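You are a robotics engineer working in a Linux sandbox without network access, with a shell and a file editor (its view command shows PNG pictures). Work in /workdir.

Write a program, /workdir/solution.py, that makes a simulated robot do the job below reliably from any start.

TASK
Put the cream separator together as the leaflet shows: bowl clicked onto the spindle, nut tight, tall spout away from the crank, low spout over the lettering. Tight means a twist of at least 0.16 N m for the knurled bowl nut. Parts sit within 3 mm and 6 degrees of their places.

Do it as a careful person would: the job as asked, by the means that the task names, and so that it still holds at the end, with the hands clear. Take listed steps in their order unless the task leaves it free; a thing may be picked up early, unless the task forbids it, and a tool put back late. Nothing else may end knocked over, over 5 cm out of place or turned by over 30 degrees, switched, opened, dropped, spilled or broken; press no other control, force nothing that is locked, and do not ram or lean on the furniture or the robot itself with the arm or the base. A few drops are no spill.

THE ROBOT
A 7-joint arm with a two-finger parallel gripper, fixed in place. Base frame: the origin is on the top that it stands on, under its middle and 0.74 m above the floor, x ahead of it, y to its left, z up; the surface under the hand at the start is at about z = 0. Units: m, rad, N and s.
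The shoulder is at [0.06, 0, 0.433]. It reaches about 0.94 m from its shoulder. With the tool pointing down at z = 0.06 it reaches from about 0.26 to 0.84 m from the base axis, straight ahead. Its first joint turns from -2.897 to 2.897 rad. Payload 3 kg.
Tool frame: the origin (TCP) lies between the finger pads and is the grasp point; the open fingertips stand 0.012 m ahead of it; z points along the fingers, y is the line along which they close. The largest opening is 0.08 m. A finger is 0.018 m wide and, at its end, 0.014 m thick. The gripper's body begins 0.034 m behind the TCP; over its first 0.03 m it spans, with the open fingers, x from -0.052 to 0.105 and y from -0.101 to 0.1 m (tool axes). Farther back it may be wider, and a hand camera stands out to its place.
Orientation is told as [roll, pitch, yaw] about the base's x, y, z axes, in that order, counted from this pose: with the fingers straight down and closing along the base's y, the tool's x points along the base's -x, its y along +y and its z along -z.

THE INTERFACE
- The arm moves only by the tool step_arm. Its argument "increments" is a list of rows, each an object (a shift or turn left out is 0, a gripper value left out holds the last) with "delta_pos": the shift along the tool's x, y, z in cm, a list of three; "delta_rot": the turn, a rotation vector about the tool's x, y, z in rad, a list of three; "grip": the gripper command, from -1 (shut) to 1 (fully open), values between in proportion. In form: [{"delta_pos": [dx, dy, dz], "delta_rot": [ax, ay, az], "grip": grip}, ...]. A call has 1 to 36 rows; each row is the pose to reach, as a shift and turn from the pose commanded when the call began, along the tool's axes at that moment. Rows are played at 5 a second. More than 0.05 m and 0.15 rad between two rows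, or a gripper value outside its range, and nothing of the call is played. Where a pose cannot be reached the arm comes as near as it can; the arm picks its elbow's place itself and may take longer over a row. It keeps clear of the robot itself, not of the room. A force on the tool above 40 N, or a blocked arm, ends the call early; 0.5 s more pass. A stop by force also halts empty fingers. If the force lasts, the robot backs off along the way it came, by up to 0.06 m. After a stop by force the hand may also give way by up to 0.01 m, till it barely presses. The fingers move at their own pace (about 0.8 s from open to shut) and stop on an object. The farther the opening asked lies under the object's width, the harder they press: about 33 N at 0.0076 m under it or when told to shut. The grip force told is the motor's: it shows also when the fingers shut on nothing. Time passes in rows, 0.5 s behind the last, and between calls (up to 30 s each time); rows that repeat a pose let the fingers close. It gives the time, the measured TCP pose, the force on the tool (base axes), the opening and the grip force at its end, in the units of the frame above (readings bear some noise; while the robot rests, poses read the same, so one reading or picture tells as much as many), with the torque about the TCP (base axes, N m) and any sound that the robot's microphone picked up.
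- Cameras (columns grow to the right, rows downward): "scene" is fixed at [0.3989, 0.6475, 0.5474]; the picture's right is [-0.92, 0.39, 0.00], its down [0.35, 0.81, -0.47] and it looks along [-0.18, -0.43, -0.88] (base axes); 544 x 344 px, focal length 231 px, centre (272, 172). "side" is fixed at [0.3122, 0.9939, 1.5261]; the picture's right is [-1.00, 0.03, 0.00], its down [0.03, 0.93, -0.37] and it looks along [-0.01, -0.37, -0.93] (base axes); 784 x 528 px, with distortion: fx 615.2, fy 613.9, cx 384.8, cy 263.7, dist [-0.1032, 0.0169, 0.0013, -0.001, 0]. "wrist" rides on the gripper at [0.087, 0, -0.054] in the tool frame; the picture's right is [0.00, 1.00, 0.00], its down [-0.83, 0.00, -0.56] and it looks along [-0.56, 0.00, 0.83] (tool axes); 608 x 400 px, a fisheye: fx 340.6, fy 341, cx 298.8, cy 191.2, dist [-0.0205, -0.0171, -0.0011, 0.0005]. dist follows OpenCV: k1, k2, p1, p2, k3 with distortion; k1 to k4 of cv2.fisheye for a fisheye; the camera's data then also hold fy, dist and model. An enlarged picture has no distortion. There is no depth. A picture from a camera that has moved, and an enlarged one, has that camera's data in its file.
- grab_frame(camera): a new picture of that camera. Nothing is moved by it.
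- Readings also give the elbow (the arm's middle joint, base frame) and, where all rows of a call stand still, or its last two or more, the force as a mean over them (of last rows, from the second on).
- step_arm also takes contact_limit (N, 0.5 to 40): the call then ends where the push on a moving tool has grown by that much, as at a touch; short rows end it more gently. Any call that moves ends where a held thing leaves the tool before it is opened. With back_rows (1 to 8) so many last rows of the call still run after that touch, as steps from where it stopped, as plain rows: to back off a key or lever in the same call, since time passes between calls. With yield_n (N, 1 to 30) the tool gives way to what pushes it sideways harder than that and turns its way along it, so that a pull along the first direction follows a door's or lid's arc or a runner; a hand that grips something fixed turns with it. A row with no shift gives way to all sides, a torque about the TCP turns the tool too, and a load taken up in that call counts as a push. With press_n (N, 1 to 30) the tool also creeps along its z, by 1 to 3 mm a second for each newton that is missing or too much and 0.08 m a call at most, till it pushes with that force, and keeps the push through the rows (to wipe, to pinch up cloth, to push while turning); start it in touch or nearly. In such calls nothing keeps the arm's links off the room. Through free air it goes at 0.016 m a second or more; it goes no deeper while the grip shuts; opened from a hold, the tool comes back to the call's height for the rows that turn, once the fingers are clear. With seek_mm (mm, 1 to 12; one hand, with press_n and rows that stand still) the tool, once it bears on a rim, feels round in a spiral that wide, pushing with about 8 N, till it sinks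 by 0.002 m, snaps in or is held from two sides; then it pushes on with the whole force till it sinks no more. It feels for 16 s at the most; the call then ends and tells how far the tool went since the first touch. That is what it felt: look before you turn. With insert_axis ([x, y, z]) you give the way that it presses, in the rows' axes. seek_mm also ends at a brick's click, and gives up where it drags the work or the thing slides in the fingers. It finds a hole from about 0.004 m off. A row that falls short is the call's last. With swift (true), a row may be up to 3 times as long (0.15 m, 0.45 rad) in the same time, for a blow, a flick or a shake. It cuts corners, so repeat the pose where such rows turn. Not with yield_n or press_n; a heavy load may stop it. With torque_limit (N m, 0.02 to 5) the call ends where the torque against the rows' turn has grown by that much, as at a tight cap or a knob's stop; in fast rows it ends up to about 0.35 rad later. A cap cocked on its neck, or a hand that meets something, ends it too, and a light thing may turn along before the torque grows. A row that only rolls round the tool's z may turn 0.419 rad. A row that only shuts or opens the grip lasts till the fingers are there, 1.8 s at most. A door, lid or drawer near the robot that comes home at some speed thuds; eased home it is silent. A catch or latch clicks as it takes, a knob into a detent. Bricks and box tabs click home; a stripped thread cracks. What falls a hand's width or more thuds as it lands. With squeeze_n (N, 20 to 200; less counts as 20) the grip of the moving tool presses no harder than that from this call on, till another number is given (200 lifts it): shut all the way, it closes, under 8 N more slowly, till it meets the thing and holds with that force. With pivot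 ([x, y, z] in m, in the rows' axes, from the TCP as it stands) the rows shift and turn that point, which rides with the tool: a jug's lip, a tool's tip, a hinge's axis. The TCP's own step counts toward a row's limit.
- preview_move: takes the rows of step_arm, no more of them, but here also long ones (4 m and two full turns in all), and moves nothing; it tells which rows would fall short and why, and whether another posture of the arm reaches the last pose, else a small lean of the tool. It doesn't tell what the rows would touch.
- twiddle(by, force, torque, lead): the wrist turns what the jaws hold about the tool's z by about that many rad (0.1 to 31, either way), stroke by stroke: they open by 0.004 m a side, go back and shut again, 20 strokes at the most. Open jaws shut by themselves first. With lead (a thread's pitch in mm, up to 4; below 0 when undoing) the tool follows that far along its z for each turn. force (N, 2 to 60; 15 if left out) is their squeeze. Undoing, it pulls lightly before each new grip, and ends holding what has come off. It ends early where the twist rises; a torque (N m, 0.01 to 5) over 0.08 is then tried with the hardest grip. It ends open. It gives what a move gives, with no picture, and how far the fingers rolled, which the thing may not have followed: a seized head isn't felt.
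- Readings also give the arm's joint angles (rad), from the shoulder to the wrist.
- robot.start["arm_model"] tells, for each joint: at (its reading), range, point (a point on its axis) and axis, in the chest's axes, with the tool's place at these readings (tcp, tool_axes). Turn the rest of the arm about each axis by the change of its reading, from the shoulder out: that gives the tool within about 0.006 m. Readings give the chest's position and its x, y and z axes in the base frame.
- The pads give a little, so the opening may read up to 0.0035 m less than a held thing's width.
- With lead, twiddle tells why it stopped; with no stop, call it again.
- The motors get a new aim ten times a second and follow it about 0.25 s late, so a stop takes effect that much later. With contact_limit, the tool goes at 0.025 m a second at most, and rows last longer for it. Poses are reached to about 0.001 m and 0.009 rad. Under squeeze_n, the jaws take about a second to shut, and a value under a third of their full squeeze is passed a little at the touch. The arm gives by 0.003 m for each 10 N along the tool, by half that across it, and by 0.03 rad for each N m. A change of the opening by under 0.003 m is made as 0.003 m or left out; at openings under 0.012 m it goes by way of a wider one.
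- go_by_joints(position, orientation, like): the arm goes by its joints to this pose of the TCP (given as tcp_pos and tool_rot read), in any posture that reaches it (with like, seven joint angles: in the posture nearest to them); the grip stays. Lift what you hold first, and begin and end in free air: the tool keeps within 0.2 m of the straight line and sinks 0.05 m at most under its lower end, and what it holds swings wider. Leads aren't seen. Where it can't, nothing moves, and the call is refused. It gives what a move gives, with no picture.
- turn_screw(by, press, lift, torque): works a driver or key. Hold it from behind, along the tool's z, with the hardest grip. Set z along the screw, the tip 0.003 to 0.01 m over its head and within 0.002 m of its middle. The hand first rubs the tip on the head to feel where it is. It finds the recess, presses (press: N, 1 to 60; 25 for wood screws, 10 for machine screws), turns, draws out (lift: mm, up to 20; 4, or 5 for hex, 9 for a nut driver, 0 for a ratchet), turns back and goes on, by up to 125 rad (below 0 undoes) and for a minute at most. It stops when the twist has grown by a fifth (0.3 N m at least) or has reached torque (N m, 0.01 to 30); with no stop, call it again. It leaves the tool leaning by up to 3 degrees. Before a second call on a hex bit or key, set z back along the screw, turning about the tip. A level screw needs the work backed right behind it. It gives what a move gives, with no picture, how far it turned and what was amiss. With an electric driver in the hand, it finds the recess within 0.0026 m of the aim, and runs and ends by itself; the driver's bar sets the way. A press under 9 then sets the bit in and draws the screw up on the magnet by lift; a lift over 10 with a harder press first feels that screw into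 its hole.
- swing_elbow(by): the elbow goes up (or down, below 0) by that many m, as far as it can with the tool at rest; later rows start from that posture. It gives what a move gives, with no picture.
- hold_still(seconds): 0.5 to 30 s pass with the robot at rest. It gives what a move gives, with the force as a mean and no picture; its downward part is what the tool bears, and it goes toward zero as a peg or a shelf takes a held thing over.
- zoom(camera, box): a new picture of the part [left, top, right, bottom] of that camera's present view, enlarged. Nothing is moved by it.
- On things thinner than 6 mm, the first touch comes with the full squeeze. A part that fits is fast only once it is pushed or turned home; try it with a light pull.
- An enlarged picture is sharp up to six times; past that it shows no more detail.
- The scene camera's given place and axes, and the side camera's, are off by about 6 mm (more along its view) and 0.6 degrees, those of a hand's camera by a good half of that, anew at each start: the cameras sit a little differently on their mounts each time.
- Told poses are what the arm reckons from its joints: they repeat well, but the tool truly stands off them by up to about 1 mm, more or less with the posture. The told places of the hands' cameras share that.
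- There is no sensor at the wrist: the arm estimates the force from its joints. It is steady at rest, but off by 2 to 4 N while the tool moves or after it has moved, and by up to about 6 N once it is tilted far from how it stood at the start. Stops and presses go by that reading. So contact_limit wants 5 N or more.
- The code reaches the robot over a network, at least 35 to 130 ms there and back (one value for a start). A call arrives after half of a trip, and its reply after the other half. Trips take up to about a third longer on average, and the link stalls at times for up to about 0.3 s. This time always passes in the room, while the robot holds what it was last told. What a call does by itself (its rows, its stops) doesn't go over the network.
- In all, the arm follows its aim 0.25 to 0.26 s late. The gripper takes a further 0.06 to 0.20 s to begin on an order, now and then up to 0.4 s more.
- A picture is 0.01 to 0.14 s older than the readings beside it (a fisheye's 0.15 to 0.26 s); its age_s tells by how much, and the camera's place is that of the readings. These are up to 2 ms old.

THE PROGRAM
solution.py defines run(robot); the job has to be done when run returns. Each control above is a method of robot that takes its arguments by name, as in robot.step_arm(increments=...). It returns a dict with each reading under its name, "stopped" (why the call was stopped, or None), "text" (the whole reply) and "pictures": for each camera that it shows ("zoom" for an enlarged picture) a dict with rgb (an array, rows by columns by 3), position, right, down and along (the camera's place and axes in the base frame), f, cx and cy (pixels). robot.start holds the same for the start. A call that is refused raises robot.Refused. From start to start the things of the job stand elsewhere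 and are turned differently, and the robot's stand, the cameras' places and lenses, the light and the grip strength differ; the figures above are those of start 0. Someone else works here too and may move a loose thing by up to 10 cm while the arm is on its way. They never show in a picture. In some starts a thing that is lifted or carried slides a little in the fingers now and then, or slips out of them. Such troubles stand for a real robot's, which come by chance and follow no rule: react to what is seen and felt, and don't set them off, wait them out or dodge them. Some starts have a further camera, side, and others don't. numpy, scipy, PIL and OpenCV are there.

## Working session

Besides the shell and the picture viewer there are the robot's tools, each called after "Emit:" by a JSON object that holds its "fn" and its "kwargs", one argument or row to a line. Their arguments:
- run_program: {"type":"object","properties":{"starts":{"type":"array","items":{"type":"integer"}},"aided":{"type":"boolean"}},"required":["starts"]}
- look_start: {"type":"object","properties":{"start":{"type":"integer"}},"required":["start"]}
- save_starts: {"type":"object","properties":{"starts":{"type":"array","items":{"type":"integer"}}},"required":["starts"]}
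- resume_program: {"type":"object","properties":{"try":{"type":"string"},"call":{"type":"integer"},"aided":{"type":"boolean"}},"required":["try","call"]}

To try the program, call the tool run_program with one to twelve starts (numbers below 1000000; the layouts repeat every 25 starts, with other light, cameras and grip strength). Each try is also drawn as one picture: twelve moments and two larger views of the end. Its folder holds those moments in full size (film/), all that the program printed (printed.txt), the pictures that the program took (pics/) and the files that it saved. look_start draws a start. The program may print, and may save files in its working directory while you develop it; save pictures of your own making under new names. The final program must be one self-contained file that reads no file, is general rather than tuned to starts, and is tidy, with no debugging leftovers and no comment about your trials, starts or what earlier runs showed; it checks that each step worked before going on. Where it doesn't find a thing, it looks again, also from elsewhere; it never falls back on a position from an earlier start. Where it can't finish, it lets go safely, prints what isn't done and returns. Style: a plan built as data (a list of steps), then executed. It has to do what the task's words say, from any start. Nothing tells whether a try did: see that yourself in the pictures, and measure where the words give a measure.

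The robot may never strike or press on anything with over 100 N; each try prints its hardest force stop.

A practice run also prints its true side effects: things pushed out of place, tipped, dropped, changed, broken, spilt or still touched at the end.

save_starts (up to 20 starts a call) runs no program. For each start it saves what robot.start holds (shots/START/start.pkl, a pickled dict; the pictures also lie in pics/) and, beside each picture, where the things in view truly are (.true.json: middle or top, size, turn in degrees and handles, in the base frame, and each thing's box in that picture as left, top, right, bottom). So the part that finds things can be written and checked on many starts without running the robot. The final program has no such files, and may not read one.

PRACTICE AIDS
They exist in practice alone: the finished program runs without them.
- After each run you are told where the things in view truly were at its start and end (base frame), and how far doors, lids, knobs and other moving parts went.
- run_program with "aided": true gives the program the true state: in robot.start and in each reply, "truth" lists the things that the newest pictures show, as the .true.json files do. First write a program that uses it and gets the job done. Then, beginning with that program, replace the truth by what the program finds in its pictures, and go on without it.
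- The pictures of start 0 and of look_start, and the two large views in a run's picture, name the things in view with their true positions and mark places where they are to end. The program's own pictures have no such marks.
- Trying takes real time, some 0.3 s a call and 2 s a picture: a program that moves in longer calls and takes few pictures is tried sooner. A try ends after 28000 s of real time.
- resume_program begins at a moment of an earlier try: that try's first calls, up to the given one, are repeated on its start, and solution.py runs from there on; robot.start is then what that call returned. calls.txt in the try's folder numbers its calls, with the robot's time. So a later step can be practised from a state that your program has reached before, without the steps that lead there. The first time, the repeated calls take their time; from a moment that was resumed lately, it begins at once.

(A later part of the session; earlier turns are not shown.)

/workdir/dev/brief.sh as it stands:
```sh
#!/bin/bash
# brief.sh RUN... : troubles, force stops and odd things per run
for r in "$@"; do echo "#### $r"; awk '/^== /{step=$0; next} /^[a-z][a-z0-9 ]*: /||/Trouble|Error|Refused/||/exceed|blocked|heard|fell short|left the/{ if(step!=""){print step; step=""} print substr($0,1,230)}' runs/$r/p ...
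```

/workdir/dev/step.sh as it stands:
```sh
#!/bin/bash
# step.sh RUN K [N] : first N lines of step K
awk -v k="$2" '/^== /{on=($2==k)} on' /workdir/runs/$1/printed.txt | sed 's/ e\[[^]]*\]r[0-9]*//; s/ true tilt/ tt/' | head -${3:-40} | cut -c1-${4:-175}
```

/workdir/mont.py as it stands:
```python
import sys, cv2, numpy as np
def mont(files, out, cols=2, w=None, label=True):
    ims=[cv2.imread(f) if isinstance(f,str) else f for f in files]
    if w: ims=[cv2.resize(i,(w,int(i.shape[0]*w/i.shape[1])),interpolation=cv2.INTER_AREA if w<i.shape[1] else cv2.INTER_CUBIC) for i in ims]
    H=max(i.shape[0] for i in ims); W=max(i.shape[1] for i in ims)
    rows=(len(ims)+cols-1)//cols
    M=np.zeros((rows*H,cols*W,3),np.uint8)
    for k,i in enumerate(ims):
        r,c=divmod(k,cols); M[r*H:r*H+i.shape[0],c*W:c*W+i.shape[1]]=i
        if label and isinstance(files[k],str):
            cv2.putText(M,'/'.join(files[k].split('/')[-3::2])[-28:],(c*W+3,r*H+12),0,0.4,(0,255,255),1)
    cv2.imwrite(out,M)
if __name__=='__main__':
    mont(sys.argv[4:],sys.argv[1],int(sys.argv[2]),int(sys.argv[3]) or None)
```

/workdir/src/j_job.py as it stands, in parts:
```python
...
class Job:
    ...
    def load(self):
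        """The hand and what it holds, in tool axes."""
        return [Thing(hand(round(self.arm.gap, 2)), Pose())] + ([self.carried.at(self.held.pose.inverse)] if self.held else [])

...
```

```bash
cd /workdir && ls runs/030_start39 runs/030_start39/film; ls runs/030_start39/pics | head -30; head -c 5000 runs/030_start39/printed.txt | grep -v '^    #' | cut -c1-200; sed -n '/survey (/,/^== 0/p' runs/030_start39/printed.txt | cut -c1-200
```

```text
runs/030_start39:
calls.txt
film
film.png
o025_LEAFLET.jpg
o038_LOW_SPOUT.jpg
o040_TALL_SPOUT.jpg
o044_BOWL.jpg
o049_BOWL.jpg
o051_BOWL.jpg
o058_BOWL.jpg
o062_DISTRIBUTOR.jpg
o067_DISTRIBUTOR.jpg
o070_DISTRIBUTOR.jpg
o077_DISTRIBUTOR.jpg
o081_DISC.jpg
o086_DISC.jpg
o088_DISC.jpg
o095_DISC.jpg
o099_DISC.jpg
o104_DISC.jpg
o106_DISC.jpg
o113_DISC.jpg
o117_DISC.jpg
o122_DISC.jpg
o124_DISC.jpg
o131_DISC.jpg
o136_DISC.jpg
o141_DISC.jpg
o143_DISC.jpg
o151_DISC.jpg
o155_DISC.jpg
o160_DISC.jpg
o162_DISC.jpg
o169_DISC.jpg
o173_DISC.jpg
o178_DISC.jpg
o180_DISC.jpg
o187_DISC.jpg
o191_TOP_DISC.jpg
o198_TOP_DISC.jpg
o203_TOP_DISC.jpg
o206_TOP_DISC.jpg
o213_TOP_DISC.jpg
o217_HOOD.jpg
o220_TANK.jpg
o225_TANK.jpg
o229_TANK.jpg
o239_HOOD.jpg
o243_HOOD.jpg
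o247_HOOD.jpg
o251_HOOD.jpg
o255_HOOD.jpg
o259_HOOD.jpg
o263_HOOD.jpg
o267_HOOD.jpg
o271_HOOD.jpg
o275_HOOD.jpg
o279_HOOD.jpg
o283_HOOD.jpg
o287_HOOD.jpg
o291_HOOD.jpg
o295_HOOD.jpg
o299_HOOD.jpg
pics
printed.txt
solution.py
states.pkl
views.pkl

runs/030_start39/film:
00_0s.png
01_28s.png
02_48s.png
03_102s.png
04_136s.png
05_162s.png
06_201s.png
07_238s.png
08_296s.png
09_374s.png
10_442s.png
11_536s.png
000_scene.json
000_scene.png
000_side.json
000_side.png
000_wrist.json
000_wrist.png
003_wrist.json
003_wrist.png
006_zoom.json
006_zoom.png
007_zoom.json
007_zoom.png
009_zoom.json
009_zoom.png
012_zoom.json
012_zoom.png
013_zoom.json
013_zoom.png
015_zoom.json
015_zoom.png
018_zoom.json
018_zoom.png
019_zoom.json
019_zoom.png
021_zoom.json
021_zoom.png
024_zoom.json
024_zoom.png
025_zoom.json
025_zoom.png
  find_housing (115.2s): [0.285 0.328 0.01 ] 2.356 corr [1.6 2.0 -2.1] [0.8 -0.9 3.3]
  find_leaflet@25: LEAFLET [407.8 218.1 -12.3] tilt 0.8 yaw -6 s0.64 moved [-3.4 3.8 4.0]
  find_leaflet@25: LEAFLET [326.7 227.1 -16.9] tilt 0.2 yaw -6 s0.51 moved [1.2 -3.5 -0.6]
  find_leaflet@25: LEAFLET [488.8 212.0 -12.0] tilt 1.0 yaw -7 s0.48 moved [-6.8 2.5 4.3]
  find_leaflet@25: LEAFLET [407.3 217.7 -12.0] tilt 0.9 yaw -6 s0.64 moved [-16.4 -8.8 4.3]
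  find_leaflet@25: LEAFLET [407.0 218.4 -12.8] tilt 0.8 yaw -6 s0.63 moved [12.9 3.9 3.5]
  spin@38: LOW_SPOUT [-289.4 -49.4 0.1] tilt 0.4 yaw 180 s0.88 err [-2.0 0.2 -0.5] true tilt 0 was -0 off
  spin@40: TALL_SPOUT [-334.4 121.5 -0.5] tilt 0.7 yaw -159 s0.80 err [-1.3 -0.2 -0.9] true tilt 0 was 0 off
  survey (526.8s): 
     LEAFLET [407.8 218.1 -12.3] tilt 0.8 yaw -6 s0.64
     TANK [354.7 50.9 0.0] tilt 0.0 yaw -130 s0.68 err [-1.6 -0.6 -0.2] true tilt 0
     CHAMBER [217.7 -26.0 0.0] tilt 0.0 yaw -146 s0.91 err [-1.4 -1.2 -0.6] true tilt 0
     LOW_SPOUT [-289.4 -49.4 0.1] tilt 0.4 yaw 180 s0.88 err [-2.0 0.2 -0.5] true tilt 0
     TALL_SPOUT [-334.4 121.5 -0.5] tilt 0.7 yaw -159 s0.80 err [-1.3 -0.2 -0.9] true tilt 0
     DISC [221.8 -131.9 0.0] tilt 0.0 yaw -135 s0.85 err [-1.4 -1.5 -0.2] true tilt 0
     DISC [-52.0 -176.8 0.6] tilt 1.2 yaw -133 s0.84 err [-2.0 -1.3 0.4] true tilt 0
     DISC [114.9 -183.8 0.1] tilt 0.1 yaw -127 s0.84 err [-2.1 -1.4 -0.1] true tilt 0
     DISC [-134.3 -149.4 0.0] tilt 0.0 yaw -132 s0.84 err [-2.3 -0.0 -0.2] true tilt 0
     DISC [45.5 -149.3 0.0] tilt 0.0 yaw -134 s0.84 err [-2.5 -0.9 -0.2] true tilt 0
     DISC [-224.3 -150.2 0.0] tilt 0.0 yaw -129 s0.82 err [-2.2 -0.2 -0.2] true tilt 0
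     TOP_DISC [-314.3 -150.2 0.0] tilt 0.0 yaw -135 s0.81 err [-1.6 0.2 -0.7] true tilt 0
     DISTRIBUTOR [-465.3 -72.3 -5.6] tilt 0.7 yaw -136 s0.70 err [-2.8 0.3 4.3] true tilt 0
     FLOAT [471.7 -163.7 -10.0] tilt 0.0 yaw -131 s0.68 err [-1.5 -1.2 -0.7] true tilt 0
     HOLDER [209.7 91.2 0.0] tilt 0.0 yaw -90 s0.85
     HOOD [368.5 256.2 24.5] tilt 90.4 yaw -127 s0.62 err [-476.2 330.5 -27.0] true tilt 15
     BOWL [-165.4 -39.9 0.0] tilt 0.0 yaw -140 s0.74 err [-0.8 -0.4 -0.2] true tilt 0
     NUT [309.8 -149.1 0.0] tilt 0.0 yaw -132 s0.80
     STOPPER [222.8 142.4 4.5] tilt 84.4 yaw -105 s0.51 err [-1.7 -2.2 0.2] true tilt 83
== 0 bowl bottom after call 40 real 687s
  any_grasp (0.3s): BOWL grip 0 z102 open 36 lean 0 tool tilt 0
  inspect@44: BOWL [-164.7 -40.1 0.2] tilt 0.1 yaw -82 s0.80 err [-1.1 0.2 0.1] true tilt 0 moved [-0.2 0.6 0.2]
  survey (526.8s): 
     LEAFLET [407.8 218.1 -12.3] tilt 0.8 yaw -6 s0.64
     TANK [354.7 50.9 0.0] tilt 0.0 yaw -130 s0.68 err [-1.6 -0.6 -0.2] true tilt 0
     CHAMBER [217.7 -26.0 0.0] tilt 0.0 yaw -146 s0.91 err [-1.4 -1.2 -0.6] true tilt 0
     LOW_SPOUT [-289.4 -49.4 0.1] tilt 0.4 yaw 180 s0.88 err [-2.0 0.2 -0.5] true tilt 0
     TALL_SPOUT [-334.4 121.5 -0.5] tilt 0.7 yaw -159 s0.80 err [-1.3 -0.2 -0.9] true tilt 0
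     DISC [221.8 -131.9 0.0] tilt 0.0 yaw -135 s0.85 err [-1.4 -1.5 -0.2] true tilt 0
     DISC [-52.0 -176.8 0.6] tilt 1.2 yaw -133 s0.84 err [-2.0 -1.3 0.4] true tilt 0
     DISC [114.9 -183.8 0.1] tilt 0.1 yaw -127 s0.84 err [-2.1 -1.4 -0.1] true tilt 0
     DISC [-134.3 -149.4 0.0] tilt 0.0 yaw -132 s0.84 err [-2.3 -0.0 -0.2] true tilt 0
     DISC [45.5 -149.3 0.0] tilt 0.0 yaw -134 s0.84 err [-2.5 -0.9 -0.2] true tilt 0
     DISC [-224.3 -150.2 0.0] tilt 0.0 yaw -129 s0.82 err [-2.2 -0.2 -0.2] true tilt 0
     TOP_DISC [-314.3 -150.2 0.0] tilt 0.0 yaw -135 s0.81 err [-1.6 0.2 -0.7] true tilt 0
     DISTRIBUTOR [-465.3 -72.3 -5.6] tilt 0.7 yaw -136 s0.70 err [-2.8 0.3 4.3] true tilt 0
     FLOAT [471.7 -163.7 -10.0] tilt 0.0 yaw -131 s0.68 err [-1.5 -1.2 -0.7] true tilt 0
     HOLDER [209.7 91.2 0.0] tilt 0.0 yaw -90 s0.85
     HOOD [368.5 256.2 24.5] tilt 90.4 yaw -127 s0.62 err [-476.2 330.5 -27.0] true tilt 15
     BOWL [-165.4 -39.9 0.0] tilt 0.0 yaw -140 s0.74 err [-0.8 -0.4 -0.2] true tilt 0
     NUT [309.8 -149.1 0.0] tilt 0.0 yaw -132 s0.80
     STOPPER [222.8 142.4 4.5] tilt 84.4 yaw -105 s0.51 err [-1.7 -2.2 0.2] true tilt 83
== 0 bowl bottom after call 40 real 687s
```

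```bash
cd /workdir && dev/step.sh 030_start39 9 70 200; ls shots/14 shots/14/pics; python3 -c "
import json
for x in json.load(open('shots/14/pics/000_scene.true.json')) if 1 else []: print(x)
" | cut -c1-250
```

```text
== 9 hood after call 213 real 1814s
  any_grasp (1.7s): None
    #214 step1  t389.7 p[-1.0 -0.5 258.2] j0.60,0.18 F[-0.7 0.0 -1.6] g79.9/0 
    #215 step18  t393.9 p[336.4 95.4 261.2] j0.82,-0.16 F[-0.1 0.0 0.6] g79.9/0 
    #216 step9  t396.3 p[451.9 243.4 243.1] j0.70,-0.34 F[-0.2 1.3 -0.8] g79.9/0 
  inspect@217: HOOD [369.2 261.2 8.7] tilt 91.9 yaw 110 s0.65 err [-479.7 327.8 -44.2] tt 15 moved [-3.5 -2.7 -17.2]
  any_grasp (0.8s): None
  any_grasp (0.8s): None
  any_grasp (0.3s): TANK grip 0 z64 open 20 lean 7 tool tilt 7
    #218 step1  t400.2 p[452.3 243.5 243.0] j0.70,-0.34 F[-0.2 1.2 -0.7] g19.9/0 
    #219 step12  t403.2 p[352.4 -12.6 112.2] j0.56,-0.50 F[-1.6 -1.3 1.6] g19.9/0 
  inspect@220: TANK [354.4 50.2 0.4] tilt 0.1 yaw -123 s0.88 err [-1.0 -0.3 0.3] tt 0 moved [0.6 0.3 0.4]
    #221 step4  t405.4 p[351.5 -12.4 86.6] j0.53,-0.53 F[0.1 -0.3 1.4] g19.9/0 
    #222 step1 {'contact_limit': 6} t406.9 p[352.3 -12.5 63.7] j0.50,-0.55 F[0.0 0.7 0.8] g19.9/0 
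    #223 step1 {'squeeze_n': 200.0} t408.1 p[352.4 -12.5 63.9] j0.50,-0.55 F[-0.9 1.0 1.1] g4.3/42 
    #224 step4  t409.6 p[352.6 -12.7 103.4] j0.55,-0.51 F[-0.3 -0.8 -2.7] g4.3/42 
  in_hand@225: TANK [354.1 49.6 39.5] tilt 0.3 yaw -122 s0.80 err [-1.4 -1.3 0.3] tt 0 moved [1.2 -0.5 0.1]
    #226 step18  t415.1 p[-12.8 -119.6 278.8] j0.54,-0.04 F[-0.5 1.5 -2.2] g4.3/42 
    #227 step7  t417.1 p[-219.4 -60.5 288.2] j0.34,0.13 F[-1.1 0.8 -1.6] g4.3/42 
    #228 step10  t419.6 p[-218.1 -61.4 88.6] j0.23,-0.06 F[0.0 -0.1 -1.7] g4.3/41 
  in_hand@229: TANK [-159.6 -39.6 25.3] tilt 0.2 yaw 169 s0.83 err [-1.1 0.5 0.1] tt 0 moved [0.1 -0.7 0.0]
    #230 step1  t421.2 p[-218.0 -61.2 88.6] j0.23,-0.06 F[-0.1 -0.2 -1.6] g4.3/42 
    #231 step10 {'contact_limit': 6} t423.9 p[-218.0 -61.5 63.6] j0.21,-0.07 F[0.4 0.2 -1.3] g4.3/42 stopped in row 10: touch
    #232 step1  t424.9 p[-218.0 -61.5 63.7] j0.21,-0.08 F[0.2 0.1 0.5] g10.2/0 
    #233 step4  t426.3 p[-217.3 -60.9 118.9] j0.26,-0.04 F[0.6 0.5 -1.1] g10.2/0 
    #234 step1  t427.7 p[-217.4 -61.0 118.7] j0.26,-0.04 F[0.6 0.5 -1.0] g70.2/0 
  park (69.3s): TANK [-159.5 -39.6 0.4] tilt 0.2 yaw 169 s0.00 err [-1.1 -0.4 0.2] tt 0
  any_grasp (1.1s): None
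    #235 step1  t429.6 p[-217.4 -61.0 118.7] j0.26,-0.04 F[0.6 0.5 -1.0] g80.1/0 
    #236 step18  t433.9 p[130.9 -78.7 170.7] j0.46,-0.21 F[0.7 -0.1 0.2] g80.1/0 
    #237 step18  t438.1 p[425.8 183.0 215.6] j0.68,-0.36 F[0.4 1.2 -0.7] g80.1/0 
    #238 step3  t439.2 p[453.4 248.0 225.7] j0.71,-0.38 F[0.9 1.1 -0.5] g80.1/0 
  inspect@239: HOOD [369.0 260.9 5.1] tilt 92.3 yaw 109 s0.69 err [-479.3 327.9 -48.2] tt 15 moved [0.4 0.1 -4.0]
  any_grasp (1.0s): None
  shove (0.2s): None
hood: there was no room for the hand round it
  any_grasp (0.6s): None
    #240 step1  t442.5 p[453.4 247.8 225.7] j0.71,-0.38 F[0.9 1.1 -0.5] g80.1/0 
    #241 step8  t444.7 p[453.0 246.3 246.5] j0.73,-0.35 F[-0.7 0.7 0.3] g80.1/0 
    #242 step3  t445.9 p[453.1 247.4 221.3] j0.70,-0.38 F[0.4 0.6 0.5] g80.1/0 
  inspect@243: HOOD [368.8 260.9 5.3] tilt 92.4 yaw 174 s0.69 err [-479.1 327.8 -48.1] tt 15 moved [0.2 -0.1 0.1]
  any_grasp (0.5s): None
  shove (0.1s): None
hood: there was no room for the hand round it
  any_grasp (0.5s): None
    #244 step1  t448.6 p[452.9 247.3 221.6] j0.70,-0.38 F[0.5 0.7 0.3] g80.1/0 
    #245 step8  t450.8 p[453.2 246.8 246.4] j0.73,-0.35 F[-0.2 0.4 -0.7] g80.1/0 
    #246 step3  t451.9 p[452.5 247.4 221.9] j0.70,-0.38 F[-0.6 1.0 -0.1] g80.1/0 
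  inspect@247: HOOD [369.1 261.0 5.0] tilt 92.0 yaw 174 s0.70 err [-479.4 327.9 -48.0] tt 15 moved [-0.3 0.1 0.1]
  any_grasp (0.6s): None
  shove (0.1s): None
hood: there was no room for the hand round it
  any_grasp (0.4s): None
    #248 step1  t454.6 p[452.4 247.3 222.2] j0.70,-0.38 F[-0.5 1.0 -0.1] g80.1/0 
    #249 step8  t456.8 p[453.0 246.8 246.9] j0.73,-0.35 F[-1.0 0.6 -1.5] g80.1/0 
    #250 step3  t458.0 p[452.9 247.3 221.9] j0.71,-0.38 F[-1.2 0.5 0.4] g80.1/0 
  inspect@251: HOOD [368.9 261.0 5.0] tilt 92.4 yaw 174 s0.68 err [-479.3 327.8 -48.5] tt 15 moved [0.1 -0.1 -0.4]
  any_grasp (0.7s): None
  shove (0.2s): None
hood: there was no room for the hand round it
  any_grasp (0.6s): None
    #252 step1  t460.9 p[452.9 247.3 221.9] j0.71,-0.38 F[-1.2 0.5 0.3] g80.1/0 
    #253 step8  t463.1 p[452.4 246.8 246.4] j0.73,-0.35 F[0.3 0.4 -1.6] g80.1/0 
    #254 step3  t464.3 p[453.4 248.1 221.3] j0.70,-0.38 F[0.5 0.3 1.2] g80.1/0 
  inspect@255: HOOD [368.9 260.8 5.0] tilt 92.2 yaw 174 s0.71 err [-479.2 327.9 -48.3] tt 15 moved [0.1 0.1 0.2]
  any_grasp (0.8s): None
  shove (0.2s): None
hood: there was no room for the hand round it
  any_grasp (0.5s): None
    #256 step1  t467.3 p[453.4 248.0 221.6] j0.70,-0.38 F[0.5 0.3 1.0] g80.1/0 
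shots/14:
pics
start.pkl

shots/14/pics:
000_scene.json
000_scene.png
000_scene.true.json
000_side.json
000_side.png
000_side.true.json
000_wrist.json
000_wrist.png
000_wrist.true.json
time_s
things
```

```bash
cd /workdir && python3 mont.py tmp/m.jpg 3 560 runs/030_start39/o217_HOOD.jpg runs/030_start39/pics/0{29,31,33,35}_zoom.png runs/030_start39/film/02_48s.png 2>&1; ls runs/030_start39/pics | sed -n 30,50p; python3 -c "
import json
for x in json.load(open('shots/14/pics/000_side.true.json'))['things']: print(x)
" | cut -c1-250
```

```text
[ WARN:0@0.035] global loadsave.cpp:275 findDecoder imread_('runs/030_start39/pics/029_zoom.png'): can't open/read file: check file path/integrity
[ WARN:0@0.038] global loadsave.cpp:275 findDecoder imread_('runs/030_start39/pics/031_zoom.png'): can't open/read file: check file path/integrity
[ WARN:0@0.038] global loadsave.cpp:275 findDecoder imread_('runs/030_start39/pics/033_zoom.png'): can't open/read file: check file path/integrity
Traceback (most recent call last):
  File "/workdir/mont.py", line 14, in <module>
    mont(sys.argv[4:],sys.argv[1],int(sys.argv[2]),int(sys.argv[3]) or None)
    ~~~~^^^^^^^^^^^^^^^^^^^^^^^^^^^^^^^^^^^^^^^^^^^^^^^^^^^^^^^^^^^^^^^^^^^^
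  File "/workdir/mont.py", line 4, in mont
    if w: ims=[cv2.resize(i,(w,int(i.shape[0]*w/i.shape[1])),interpolation=cv2.INTER_AREA if w<i.shape[1] else cv2.INTER_CUBIC) for i in ims]
                                   ^^^^^^^
AttributeError: 'NoneType' object has no attribute 'shape'
025_zoom.png
031_wrist.json
031_wrist.png
035_zoom.json
035_zoom.png
037_zoom.json
037_zoom.png
040_zoom.json
040_zoom.png
043_zoom.json
043_zoom.png
045_zoom.json
045_zoom.png
048_zoom.json
048_zoom.png
050_zoom.json
050_zoom.png
055_zoom.json
055_zoom.png
062_zoom.json
062_zoom.png
{'name': 'copper distributor', 'centre': [0.668, 0.05, 0.012], 'size': [0.054, 0.054, 0.024], 'yaw': 156.0, 'tilt': 0, 'foot_top_z': [0.0, 0.024], 'box': [179, 285, 200, 306]}
{'name': 'skimming disc', 'centre': [0.551, 0.276, 0.022], 'size': [0.058, 0.055, 0.024], 'yaw': 135.0, 'tilt': 0, 'foot_top_z': [0.01, 0.034], 'box': [276, 303, 301, 327]}
{'name': 'skimming disc', 'centre': [0.488, 0.34, 0.022], 'size': [0.058, 0.055, 0.024], 'yaw': 135.0, 'tilt': 0, 'foot_top_z': [0.01, 0.034], 'box': [314, 300, 337, 323]}
{'name': 'skimming disc', 'centre': [0.449, 0.418, 0.022], 'size': [0.058, 0.055, 0.024], 'yaw': -43.0, 'tilt': 0, 'foot_top_z': [0.01, 0.034], 'box': [349, 308, 372, 331]}
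{'name': 'skimming disc', 'centre': [0.361, 0.467, 0.022], 'size': [0.058, 0.055, 0.024], 'yaw': 135.0, 'tilt': 0, 'foot_top_z': [0.01, 0.034], 'box': [387, 293, 411, 316]}
{'name': 'skimming disc', 'centre': [0.336, 0.541, 0.022], 'size': [0.058, 0.055, 0.024], 'yaw': -136.0, 'tilt': 0, 'foot_top_z': [0.01, 0.034], 'box': [418, 304, 442, 327]}
{'name': 'skimming disc', 'centre': [0.223, 0.58, 0.022], 'size': [0.058, 0.055, 0.024], 'yaw': -122.0, 'tilt': 0, 'foot_top_z': [0.01, 0.034], 'box': [459, 279, 482, 302]}
{'name': 'brass top disc', 'centre': [0.615, 0.212, 0.023], 'size': [0.058, 0.055, 0.025], 'yaw': 135.0, 'tilt': 0, 'foot_top_z': [0.01, 0.035], 'box': [239, 307, 263, 330]}
{'name': 'bowl hood', 'centre': [0.285, 0.119, 0.061], 'size': [0.068, 0.068, 0.108], 'yaw': -102.0, 'tilt': 15, 'foot_top_z': [-0.004, 0.125], 'handles': [[0.276, 0.11, 0.108]], 'box': [296, 173, 326, 216]}
{'name': 'tall milk spout', 'centre': [0.463, -0.005, 0.054], 'size': [0.158, 0.1, 0.087], 'yaw': -24.0, 'tilt': 0, 'foot_top_z': [0.01, 0.097], 'handles': [[0.392, 0.026, 0.091]], 'box': [194, 187, 260, 234]}
{'name': 'low cream spout', 'centre': [0.547, 0.138, 0.031], 'size': [0.158, 0.1, 0.041], 'yaw': -45.0, 'tilt': 0, 'foot_top_z': [0.01, 0.051], 'handles': [[0.492, 0.192, 0.045]], 'box': [214, 253, 279, 297]}
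{'name': 'float chamber', 'centre': [0.151, 0.502, 0.03], 'size': [0.1, 0.1, 0.039], 'yaw': 140.0, 'tilt': 0, 'foot_top_z': [0.01, 0.049], 'handles': [[0.151, 0.502, 0.037]], 'box': [443, 231, 483, 269]}
{'name': 'copper float', 'centre': [0.069, 0.779, 0.013], 'size': [0.044, 0.044, 0.025], 'yaw': -84.0, 'tilt': 0, 'foot_top_z': [0.0, 0.025], 'box': [563, 286, 581, 303]}
{'name': 'milk tank', 'centre': [0.0, 0.544, 0.044], 'size': [0.13, 0.13, 0.068], 'yaw': 135.0, 'tilt': 0, 'foot_top_z': [0.01, 0.078], 'handles': [[0.045, 0.589, 0.072]], 'box': [490, 184, 542, 236]}
{'name': 'tank stopper', 'centre': [0.042, 0.425, 0.018], 'size': [0.022, 0.022, 0.08], 'yaw': 161.0, 'tilt': 83, 'foot_top_z': [0.003, 0.034], 'box': [454, 190, 476, 215]}
{'name': 'bowl bottom', 'centre': [0.431, 0.24, 0.073], 'size': [0.076, 0.076, 0.126], 'yaw': 135.0, 'tilt': 0, 'foot_top_z': [0.01, 0.136], 'handles': [[0.431, 0.24, 0.08]], 'box': [294, 250, 326, 284]}
```

```bash
cd /workdir && python3 mont.py tmp/m.jpg 3 560 runs/030_start39/o217_HOOD.jpg runs/030_start39/pics/0{35,37,40,43,45}_zoom.png
```

```text
(no output)
```

View /workdir/tmp/m.jpg

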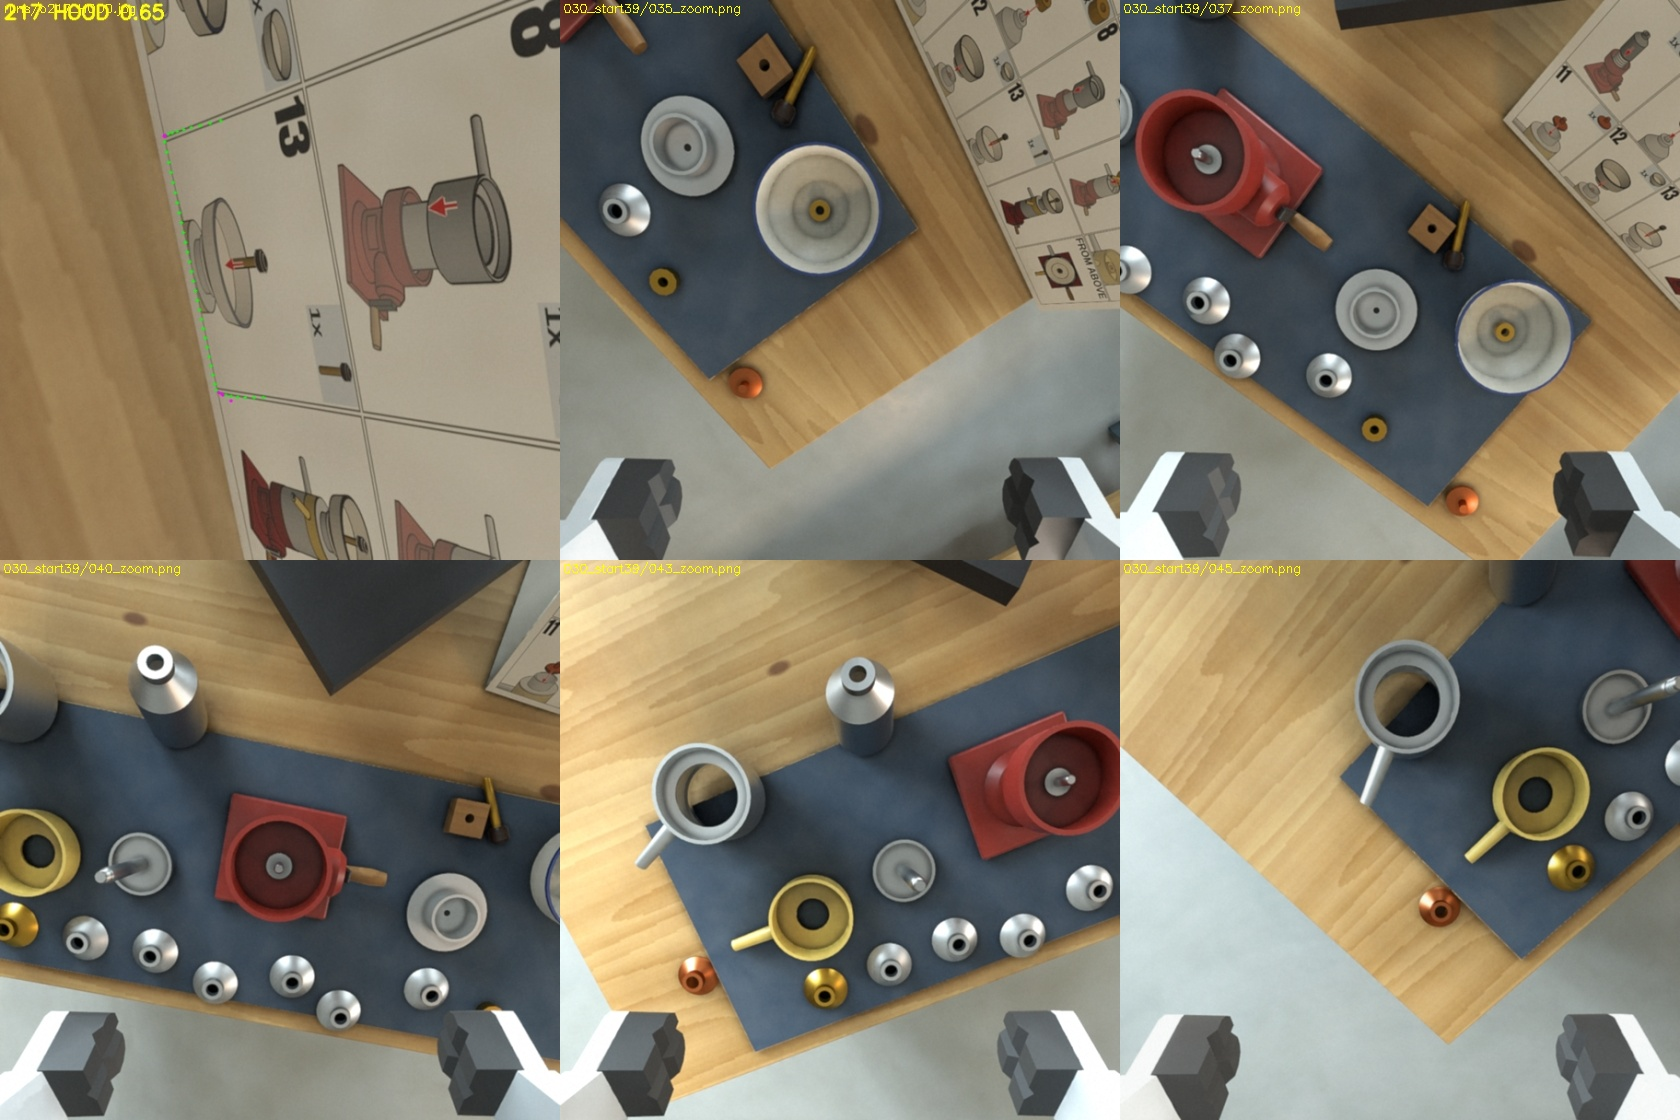

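```bash
cd /workdir && dev/step.sh 030_start40 14 40 190; echo; dev/step.sh 030_start43 16 40 190
```

```text
== 14 float after call 425 real 4970s
  any_grasp (7.5s): None
    #426 step1  t913.6 p[0.3 0.0 319.1] j-0.47,-0.12 F[0.5 2.8 0.1] g79.7/0 
    #427 go_b0  t915.2 p[180.0 -11.2 302.9] j-0.06,-0.05 F[1.1 1.1 -0.3] g79.7/0 
    #428 go_b0  t916.1 p[210.0 -3.1 298.0] j0.05,-0.06 F[1.2 0.0 0.4] g79.7/0 
  inspect@429: TANK [372.1 -14.5 0.6] tilt 0.1 yaw -94 s0.87 err [0.7 -0.4 0.5] tt 0 moved [0.2 -0.0 0.6]
  inspect@430: FLOAT [410.5 -175.9 -0.1] tilt 0.1 yaw -178 s0.78 err [1.2 -0.3 -0.7] tt 0 moved [0.4 0.4 -0.1]
  any_grasp (7.0s): None
  any_grasp (8.5s): None
  any_grasp (0.2s): TANK grip 0 z64 open 20 lean 7 tool tilt 7
    #431 step1  t934.3 p[209.8 -3.2 298.1] j0.06,-0.03 F[0.1 0.0 1.4] g19.8/0 
    #432 go_b0  t936.1 p[307.6 -62.1 240.2] j0.06,-0.00 F[0.2 1.7 -0.2] g19.8/0 
    #433 go_b0  t937.8 p[369.1 -82.5 158.2] j0.07,0.01 F[0.3 0.8 1.6] g19.8/0 
    #434 go_b0  t939.1 p[381.1 -76.5 113.8] j0.05,0.04 F[1.1 2.4 0.9] g19.8/0 
  inspect@435: TANK [371.8 -14.7 0.6] tilt 0.1 yaw -141 s0.87 err [0.9 -0.7 0.5] tt 0 moved [0.1 -0.3 0.0]
    #436 step4  t941.4 p[381.5 -76.7 86.9] j0.06,0.04 F[-0.3 1.8 1.0] g19.8/0 
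    #437 step1 {'contact_limit': 6} t942.8 p[381.5 -76.7 64.8] j0.06,0.04 F[0.0 2.0 2.4] g19.8/0 
    #438 step1 {'squeeze_n': 200.0} t944.0 p[381.6 -76.3 65.0] j0.06,0.04 F[0.0 3.3 3.5] g3.5/33 
    #439 step4  t945.4 p[381.8 -76.4 104.2] j0.06,0.03 F[0.7 1.8 -3.3] g3.2/33 
  in_hand@440: TANK [370.2 -15.4 40.2] tilt 0.5 yaw -142 s0.83 err [0.6 -0.6 0.1] tt 1 moved [1.3 -2.4 -0.1]
    #441 step18  t951.5 p[-20.0 -212.6 115.4] j-0.08,0.28 F[1.2 0.0 -1.0] g3.2/33 
    #442 step13  t954.8 p[-292.9 -71.6 114.9] j-0.20,0.50 F[0.2 0.4 -1.5] g3.2/34 
    #443 step3  t956.1 p[-292.8 -72.3 89.3] j-0.16,0.54 F[1.5 2.0 -0.8] g3.2/33 
  in_hand@444: TANK [-240.0 -40.3 25.2] tilt 0.1 yaw 149 s0.83 err [0.3 -0.5 0.1] tt 0 moved [0.3 -0.3 -0.2]
    #445 step1  t957.8 p[-292.8 -72.3 89.4] j-0.16,0.54 F[1.5 1.9 -0.9] g3.2/33 
    #446 step10 {'contact_limit': 6} t960.5 p[-292.3 -71.9 64.5] j-0.11,0.58 F[0.0 1.3 0.7] g3.2/33 stopped in row 10: touch
    #447 step1  t962.8 p[-293.4 -71.1 64.3] j-0.11,0.58 F[0.7 1.0 1.2] g10.2/0 
    #448 step4  t964.2 p[-294.0 -71.0 119.0] j-0.20,0.48 F[1.4 0.7 -0.6] g10.2/0 
    #449 step1  t965.6 p[-294.1 -71.1 118.9] j-0.20,0.48 F[1.4 0.5 -0.5] g70.4/0 
  park (96.3s): TANK [-240.6 -39.1 0.2] tilt 0.1 yaw 149 s0.00 err [0.1 -1.1 0.1] tt 0
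  any_grasp (13.1s): None
    #450 step1  t979.4 p[-294.1 -71.1 118.9] j-0.20,0.48 F[1.5 0.6 -0.5] g80.0/0 
    #451 go_b0  t980.9 p[-293.7 -70.5 219.4] j-0.23,0.22 F[2.8 1.4 -1.2] g80.0/0 
    #452 go_b0  t981.8 p[-294.2 -71.1 244.3] j-0.24,0.18 F[1.7 1.5 0.6] g80.0/0 
    #453 go_b0  t983.4 p[37.5 -94.6 274.7] j-0.04,0.03 F[-0.7 0.6 -0.9] g80.0/0 
    #454 go_b0  t984.6 p[211.1 -3.3 298.4] j0.08,-0.07 F[0.9 -1.1 -0.7] g80.0/0 
  inspect@455: FLOAT [410.5 -175.6 0.5] tilt 0.1 yaw -88 s0.77 err [0.9 -0.3 -0.1] tt 0 moved [-0.3 -0.1 0.6]
  any_grasp (10.1s): None
  shove (104.8s): None
float: there was no room for the hand round it

== 16 stopper after call 484 real 6078s
  any_grasp (3.9s): None
    #485 step1  t1072.0 p[-55.6 -26.9 380.7] j-0.34,-0.05 F[-0.2 2.2 0.2] g80.1/0 
    #486 step13  t1075.4 p[164.2 101.0 377.1] j0.15,0.05 F[0.1 2.0 0.9] g80.1/0 
    #487 step9  t1077.8 p[164.2 101.0 227.6] j0.16,0.03 F[0.5 1.4 -0.3] g80.1/0 
  inspect@488: HOLDER [209.5 90.9 -1.8] tilt 0.9 yaw -90 s0.82 moved [-0.2 0.8 -1.8]
  inspect@489: STOPPER [128.8 90.0 9.8] tilt 97.3 yaw -73 s0.71 err [0.2 0.1 -1.3] tt 98 moved [-0.5 0.5 -4.6]
  any_grasp (3.9s): None
  shove (70.3s): None
stopper: there was no room for the hand round it
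  any_grasp (4.1s): None
    #490 step1  t1109.9 p[164.1 101.2 228.1] j0.16,0.03 F[0.4 1.9 -0.1] g80.1/0 
    #491 step3  t1111.2 p[164.8 101.0 224.6] j0.16,0.03 F[0.1 0.9 -0.7] g80.1/0 
  inspect@492: HOLDER [209.5 91.0 -2.4] tilt 1.0 yaw -90 s0.82 moved [-0.1 -0.0 -0.6]
  inspect@493: STOPPER [129.1 90.1 10.0] tilt 97.1 yaw -116 s0.70 err [-0.1 0.1 -0.9] tt 98 moved [-0.3 0.1 -0.3]
  any_grasp (4.3s): None
  shove (49.1s): None
stopper: there was no room for the hand round it
  any_grasp (6.5s): None
    #494 step1  t1143.3 p[164.8 101.0 224.7] j0.16,0.03 F[0.0 0.9 -0.7] g80.1/0 
    #495 step3  t1144.5 p[165.3 101.5 223.6] j0.17,0.02 F[0.8 0.9 0.5] g80.1/0 
  inspect@496: HOLDER [209.6 90.9 -2.4] tilt 0.9 yaw -90 s0.81 moved [0.1 0.1 -0.0]
  inspect@497: STOPPER [128.8 90.1 9.3] tilt 96.8 yaw -116 s0.71 err [0.0 -0.0 -1.5] tt 98 moved [0.1 -0.1 -0.5]
  any_grasp (5.1s): None
  shove (48.3s): None
stopper: there was no room for the hand round it
  any_grasp (4.0s): None
    #498 step1  t1176.7 p[165.4 101.5 223.6] j0.17,0.02 F[1.1 0.6 0.6] g80.1/0 
    #499 step3  t1178.0 p[165.4 101.5 223.6] j0.17,0.02 F[1.1 0.5 0.6] g80.1/0 
  inspect@500: HOLDER [209.5 90.9 -2.4] tilt 0.9 yaw -90 s0.82 moved [-0.0 -0.1 -0.0]
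  inspect@501: STOPPER [129.0 90.0 9.4] tilt 97.0 yaw -116 s0.69 err [-0.0 0.1 -1.4] tt 98 moved [-0.0 0.1 -0.5]
  any_grasp (3.1s): None
  shove (50.5s): None
stopper: there was no room for the hand round it
  any_grasp (3.1s): None
    #502 step1  t1210.1 p[165.4 101.5 223.6] j0.17,0.02 F[1.2 0.5 0.9] g80.1/0 
    #503 step3  t1211.4 p[165.7 100.3 223.4] j0.17,0.02 F[0.9 1.2 1.2] g80.1/0 
  inspect@504: HOLDER [209.5 90.9 -2.3] tilt 0.9 yaw -90 s0.82 moved [0.1 0.0 0.2]
  inspect@505: STOPPER [128.9 90.1 9.9] tilt 97.0 yaw -128 s0.72 err [-0.0 0.1 -0.9] tt 98 moved [0.0 0.1 0.0]
  any_grasp (4.3s): None
```

```bash
cd /workdir && dev/brief.sh 030_start26 030_start41; ls runs/030_start40/o*FLOAT* runs/030_start43/o*STOP* runs/030_start26/o*TALL*
```

```text
#### 030_start26
== 0 bowl bottom after call 44 real 709s
    #60 step7 {'contact_limit': 22} t136.0 p[0.7 0.2 197.8] e[0.0 0.0 0.0]r0 j0.10,0.01 F[-2.2 -2.1 1.2] g15.7/37 heard: snap stopped in row 4: touch
== 10 nut after call 310 real 2346s
    #319 step4  t595.1 p[311.2 -146.4 56.6] e[0.0 0.0 0.0]r0 j0.18,-0.34 F[0.8 -0.9 1.9] g0.0/29 stopped in row 4: the held thing left the tool
nut: it slipped out of the fingers
== 11 tall spout after call 344 real 4186s
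    #356 step18  t823.9 p[-407.4 184.4 316.6] e[0.0 0.0 0.0]r0 j0.01,0.28 F[0.5 -1.2 3.3] g0.0/26 heard: thud stopped in row 8: the held thing left the tool
tall spout: it slipped out of the fingers
tall spout: things are not where they were
      6 tall spout: there was no room for the hand round it
#### 030_start41
== 0 bowl bottom after call 40 real 681s
    #114 step7 {'contact_limit': 22} t295.8 p[-1.1 1.1 136.4] e[0.0 0.0 0.0]r0 j0.23,1.68 F[0.3 0.8 -1.7] g15.6/44 heard: snap stopped in row 4: touch
== 1 distributor after call 118 real 1436s
distributor: it does not go down
== 14 float after call 414 real 5358s
float: it may sit up to 3 mm off, where the fingers cannot get at it
runs/030_start26/o044_TALL_SPOUT.jpg
runs/030_start26/o349_TALL_SPOUT.jpg
runs/030_start26/o354_TALL_SPOUT.jpg
runs/030_start26/o355_TALL_SPOUT.jpg
runs/030_start26/o367_TALL_SPOUT.jpg
runs/030_start26/o378_TALL_SPOUT.jpg
runs/030_start26/o399_TALL_SPOUT.jpg
runs/030_start26/o419_TALL_SPOUT.jpg
runs/030_start26/o439_TALL_SPOUT.jpg
runs/030_start26/o459_TALL_SPOUT.jpg
runs/030_start26/o462_TALL_SPOUT.jpg
runs/030_start26/o465_TALL_SPOUT.jpg
runs/030_start26/o468_TALL_SPOUT.jpg
runs/030_start26/o471_TALL_SPOUT.jpg
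runs/030_start26/o474_TALL_SPOUT.jpg
runs/030_start40/o430_FLOAT.jpg
runs/030_start40/o455_FLOAT.jpg
runs/030_start40/o458_FLOAT.jpg
runs/030_start40/o461_FLOAT.jpg
runs/030_start40/o464_FLOAT.jpg
runs/030_start40/o467_FLOAT.jpg
runs/030_start40/o470_FLOAT.jpg
runs/030_start40/o473_FLOAT.jpg
runs/030_start40/o476_FLOAT.jpg
runs/030_start40/o479_FLOAT.jpg
runs/030_start40/o482_FLOAT.jpg
runs/030_start40/o485_FLOAT.jpg
runs/030_start40/o488_FLOAT.jpg
runs/030_start40/o491_FLOAT.jpg
runs/030_start40/o494_FLOAT.jpg
runs/030_start40/o497_FLOAT.jpg
runs/030_start40/o500_FLOAT.jpg
runs/030_start43/o489_STOPPER.jpg
runs/030_start43/o493_STOPPER.jpg
runs/030_start43/o497_STOPPER.jpg
runs/030_start43/o501_STOPPER.jpg
runs/030_start43/o505_STOPPER.jpg
runs/030_start43/o509_STOPPER.jpg
runs/030_start43/o513_STOPPER.jpg
runs/030_start43/o517_STOPPER.jpg
runs/030_start43/o521_STOPPER.jpg
runs/030_start43/o525_STOPPER.jpg
runs/030_start43/o529_STOPPER.jpg
runs/030_start43/o533_STOPPER.jpg
runs/030_start43/o537_STOPPER.jpg
runs/030_start43/o541_STOPPER.jpg
runs/030_start43/o545_STOPPER.jpg
runs/030_start43/o549_STOPPER.jpg
runs/030_start43/o553_STOPPER.jpg
runs/030_start43/o557_STOPPER.jpg
```

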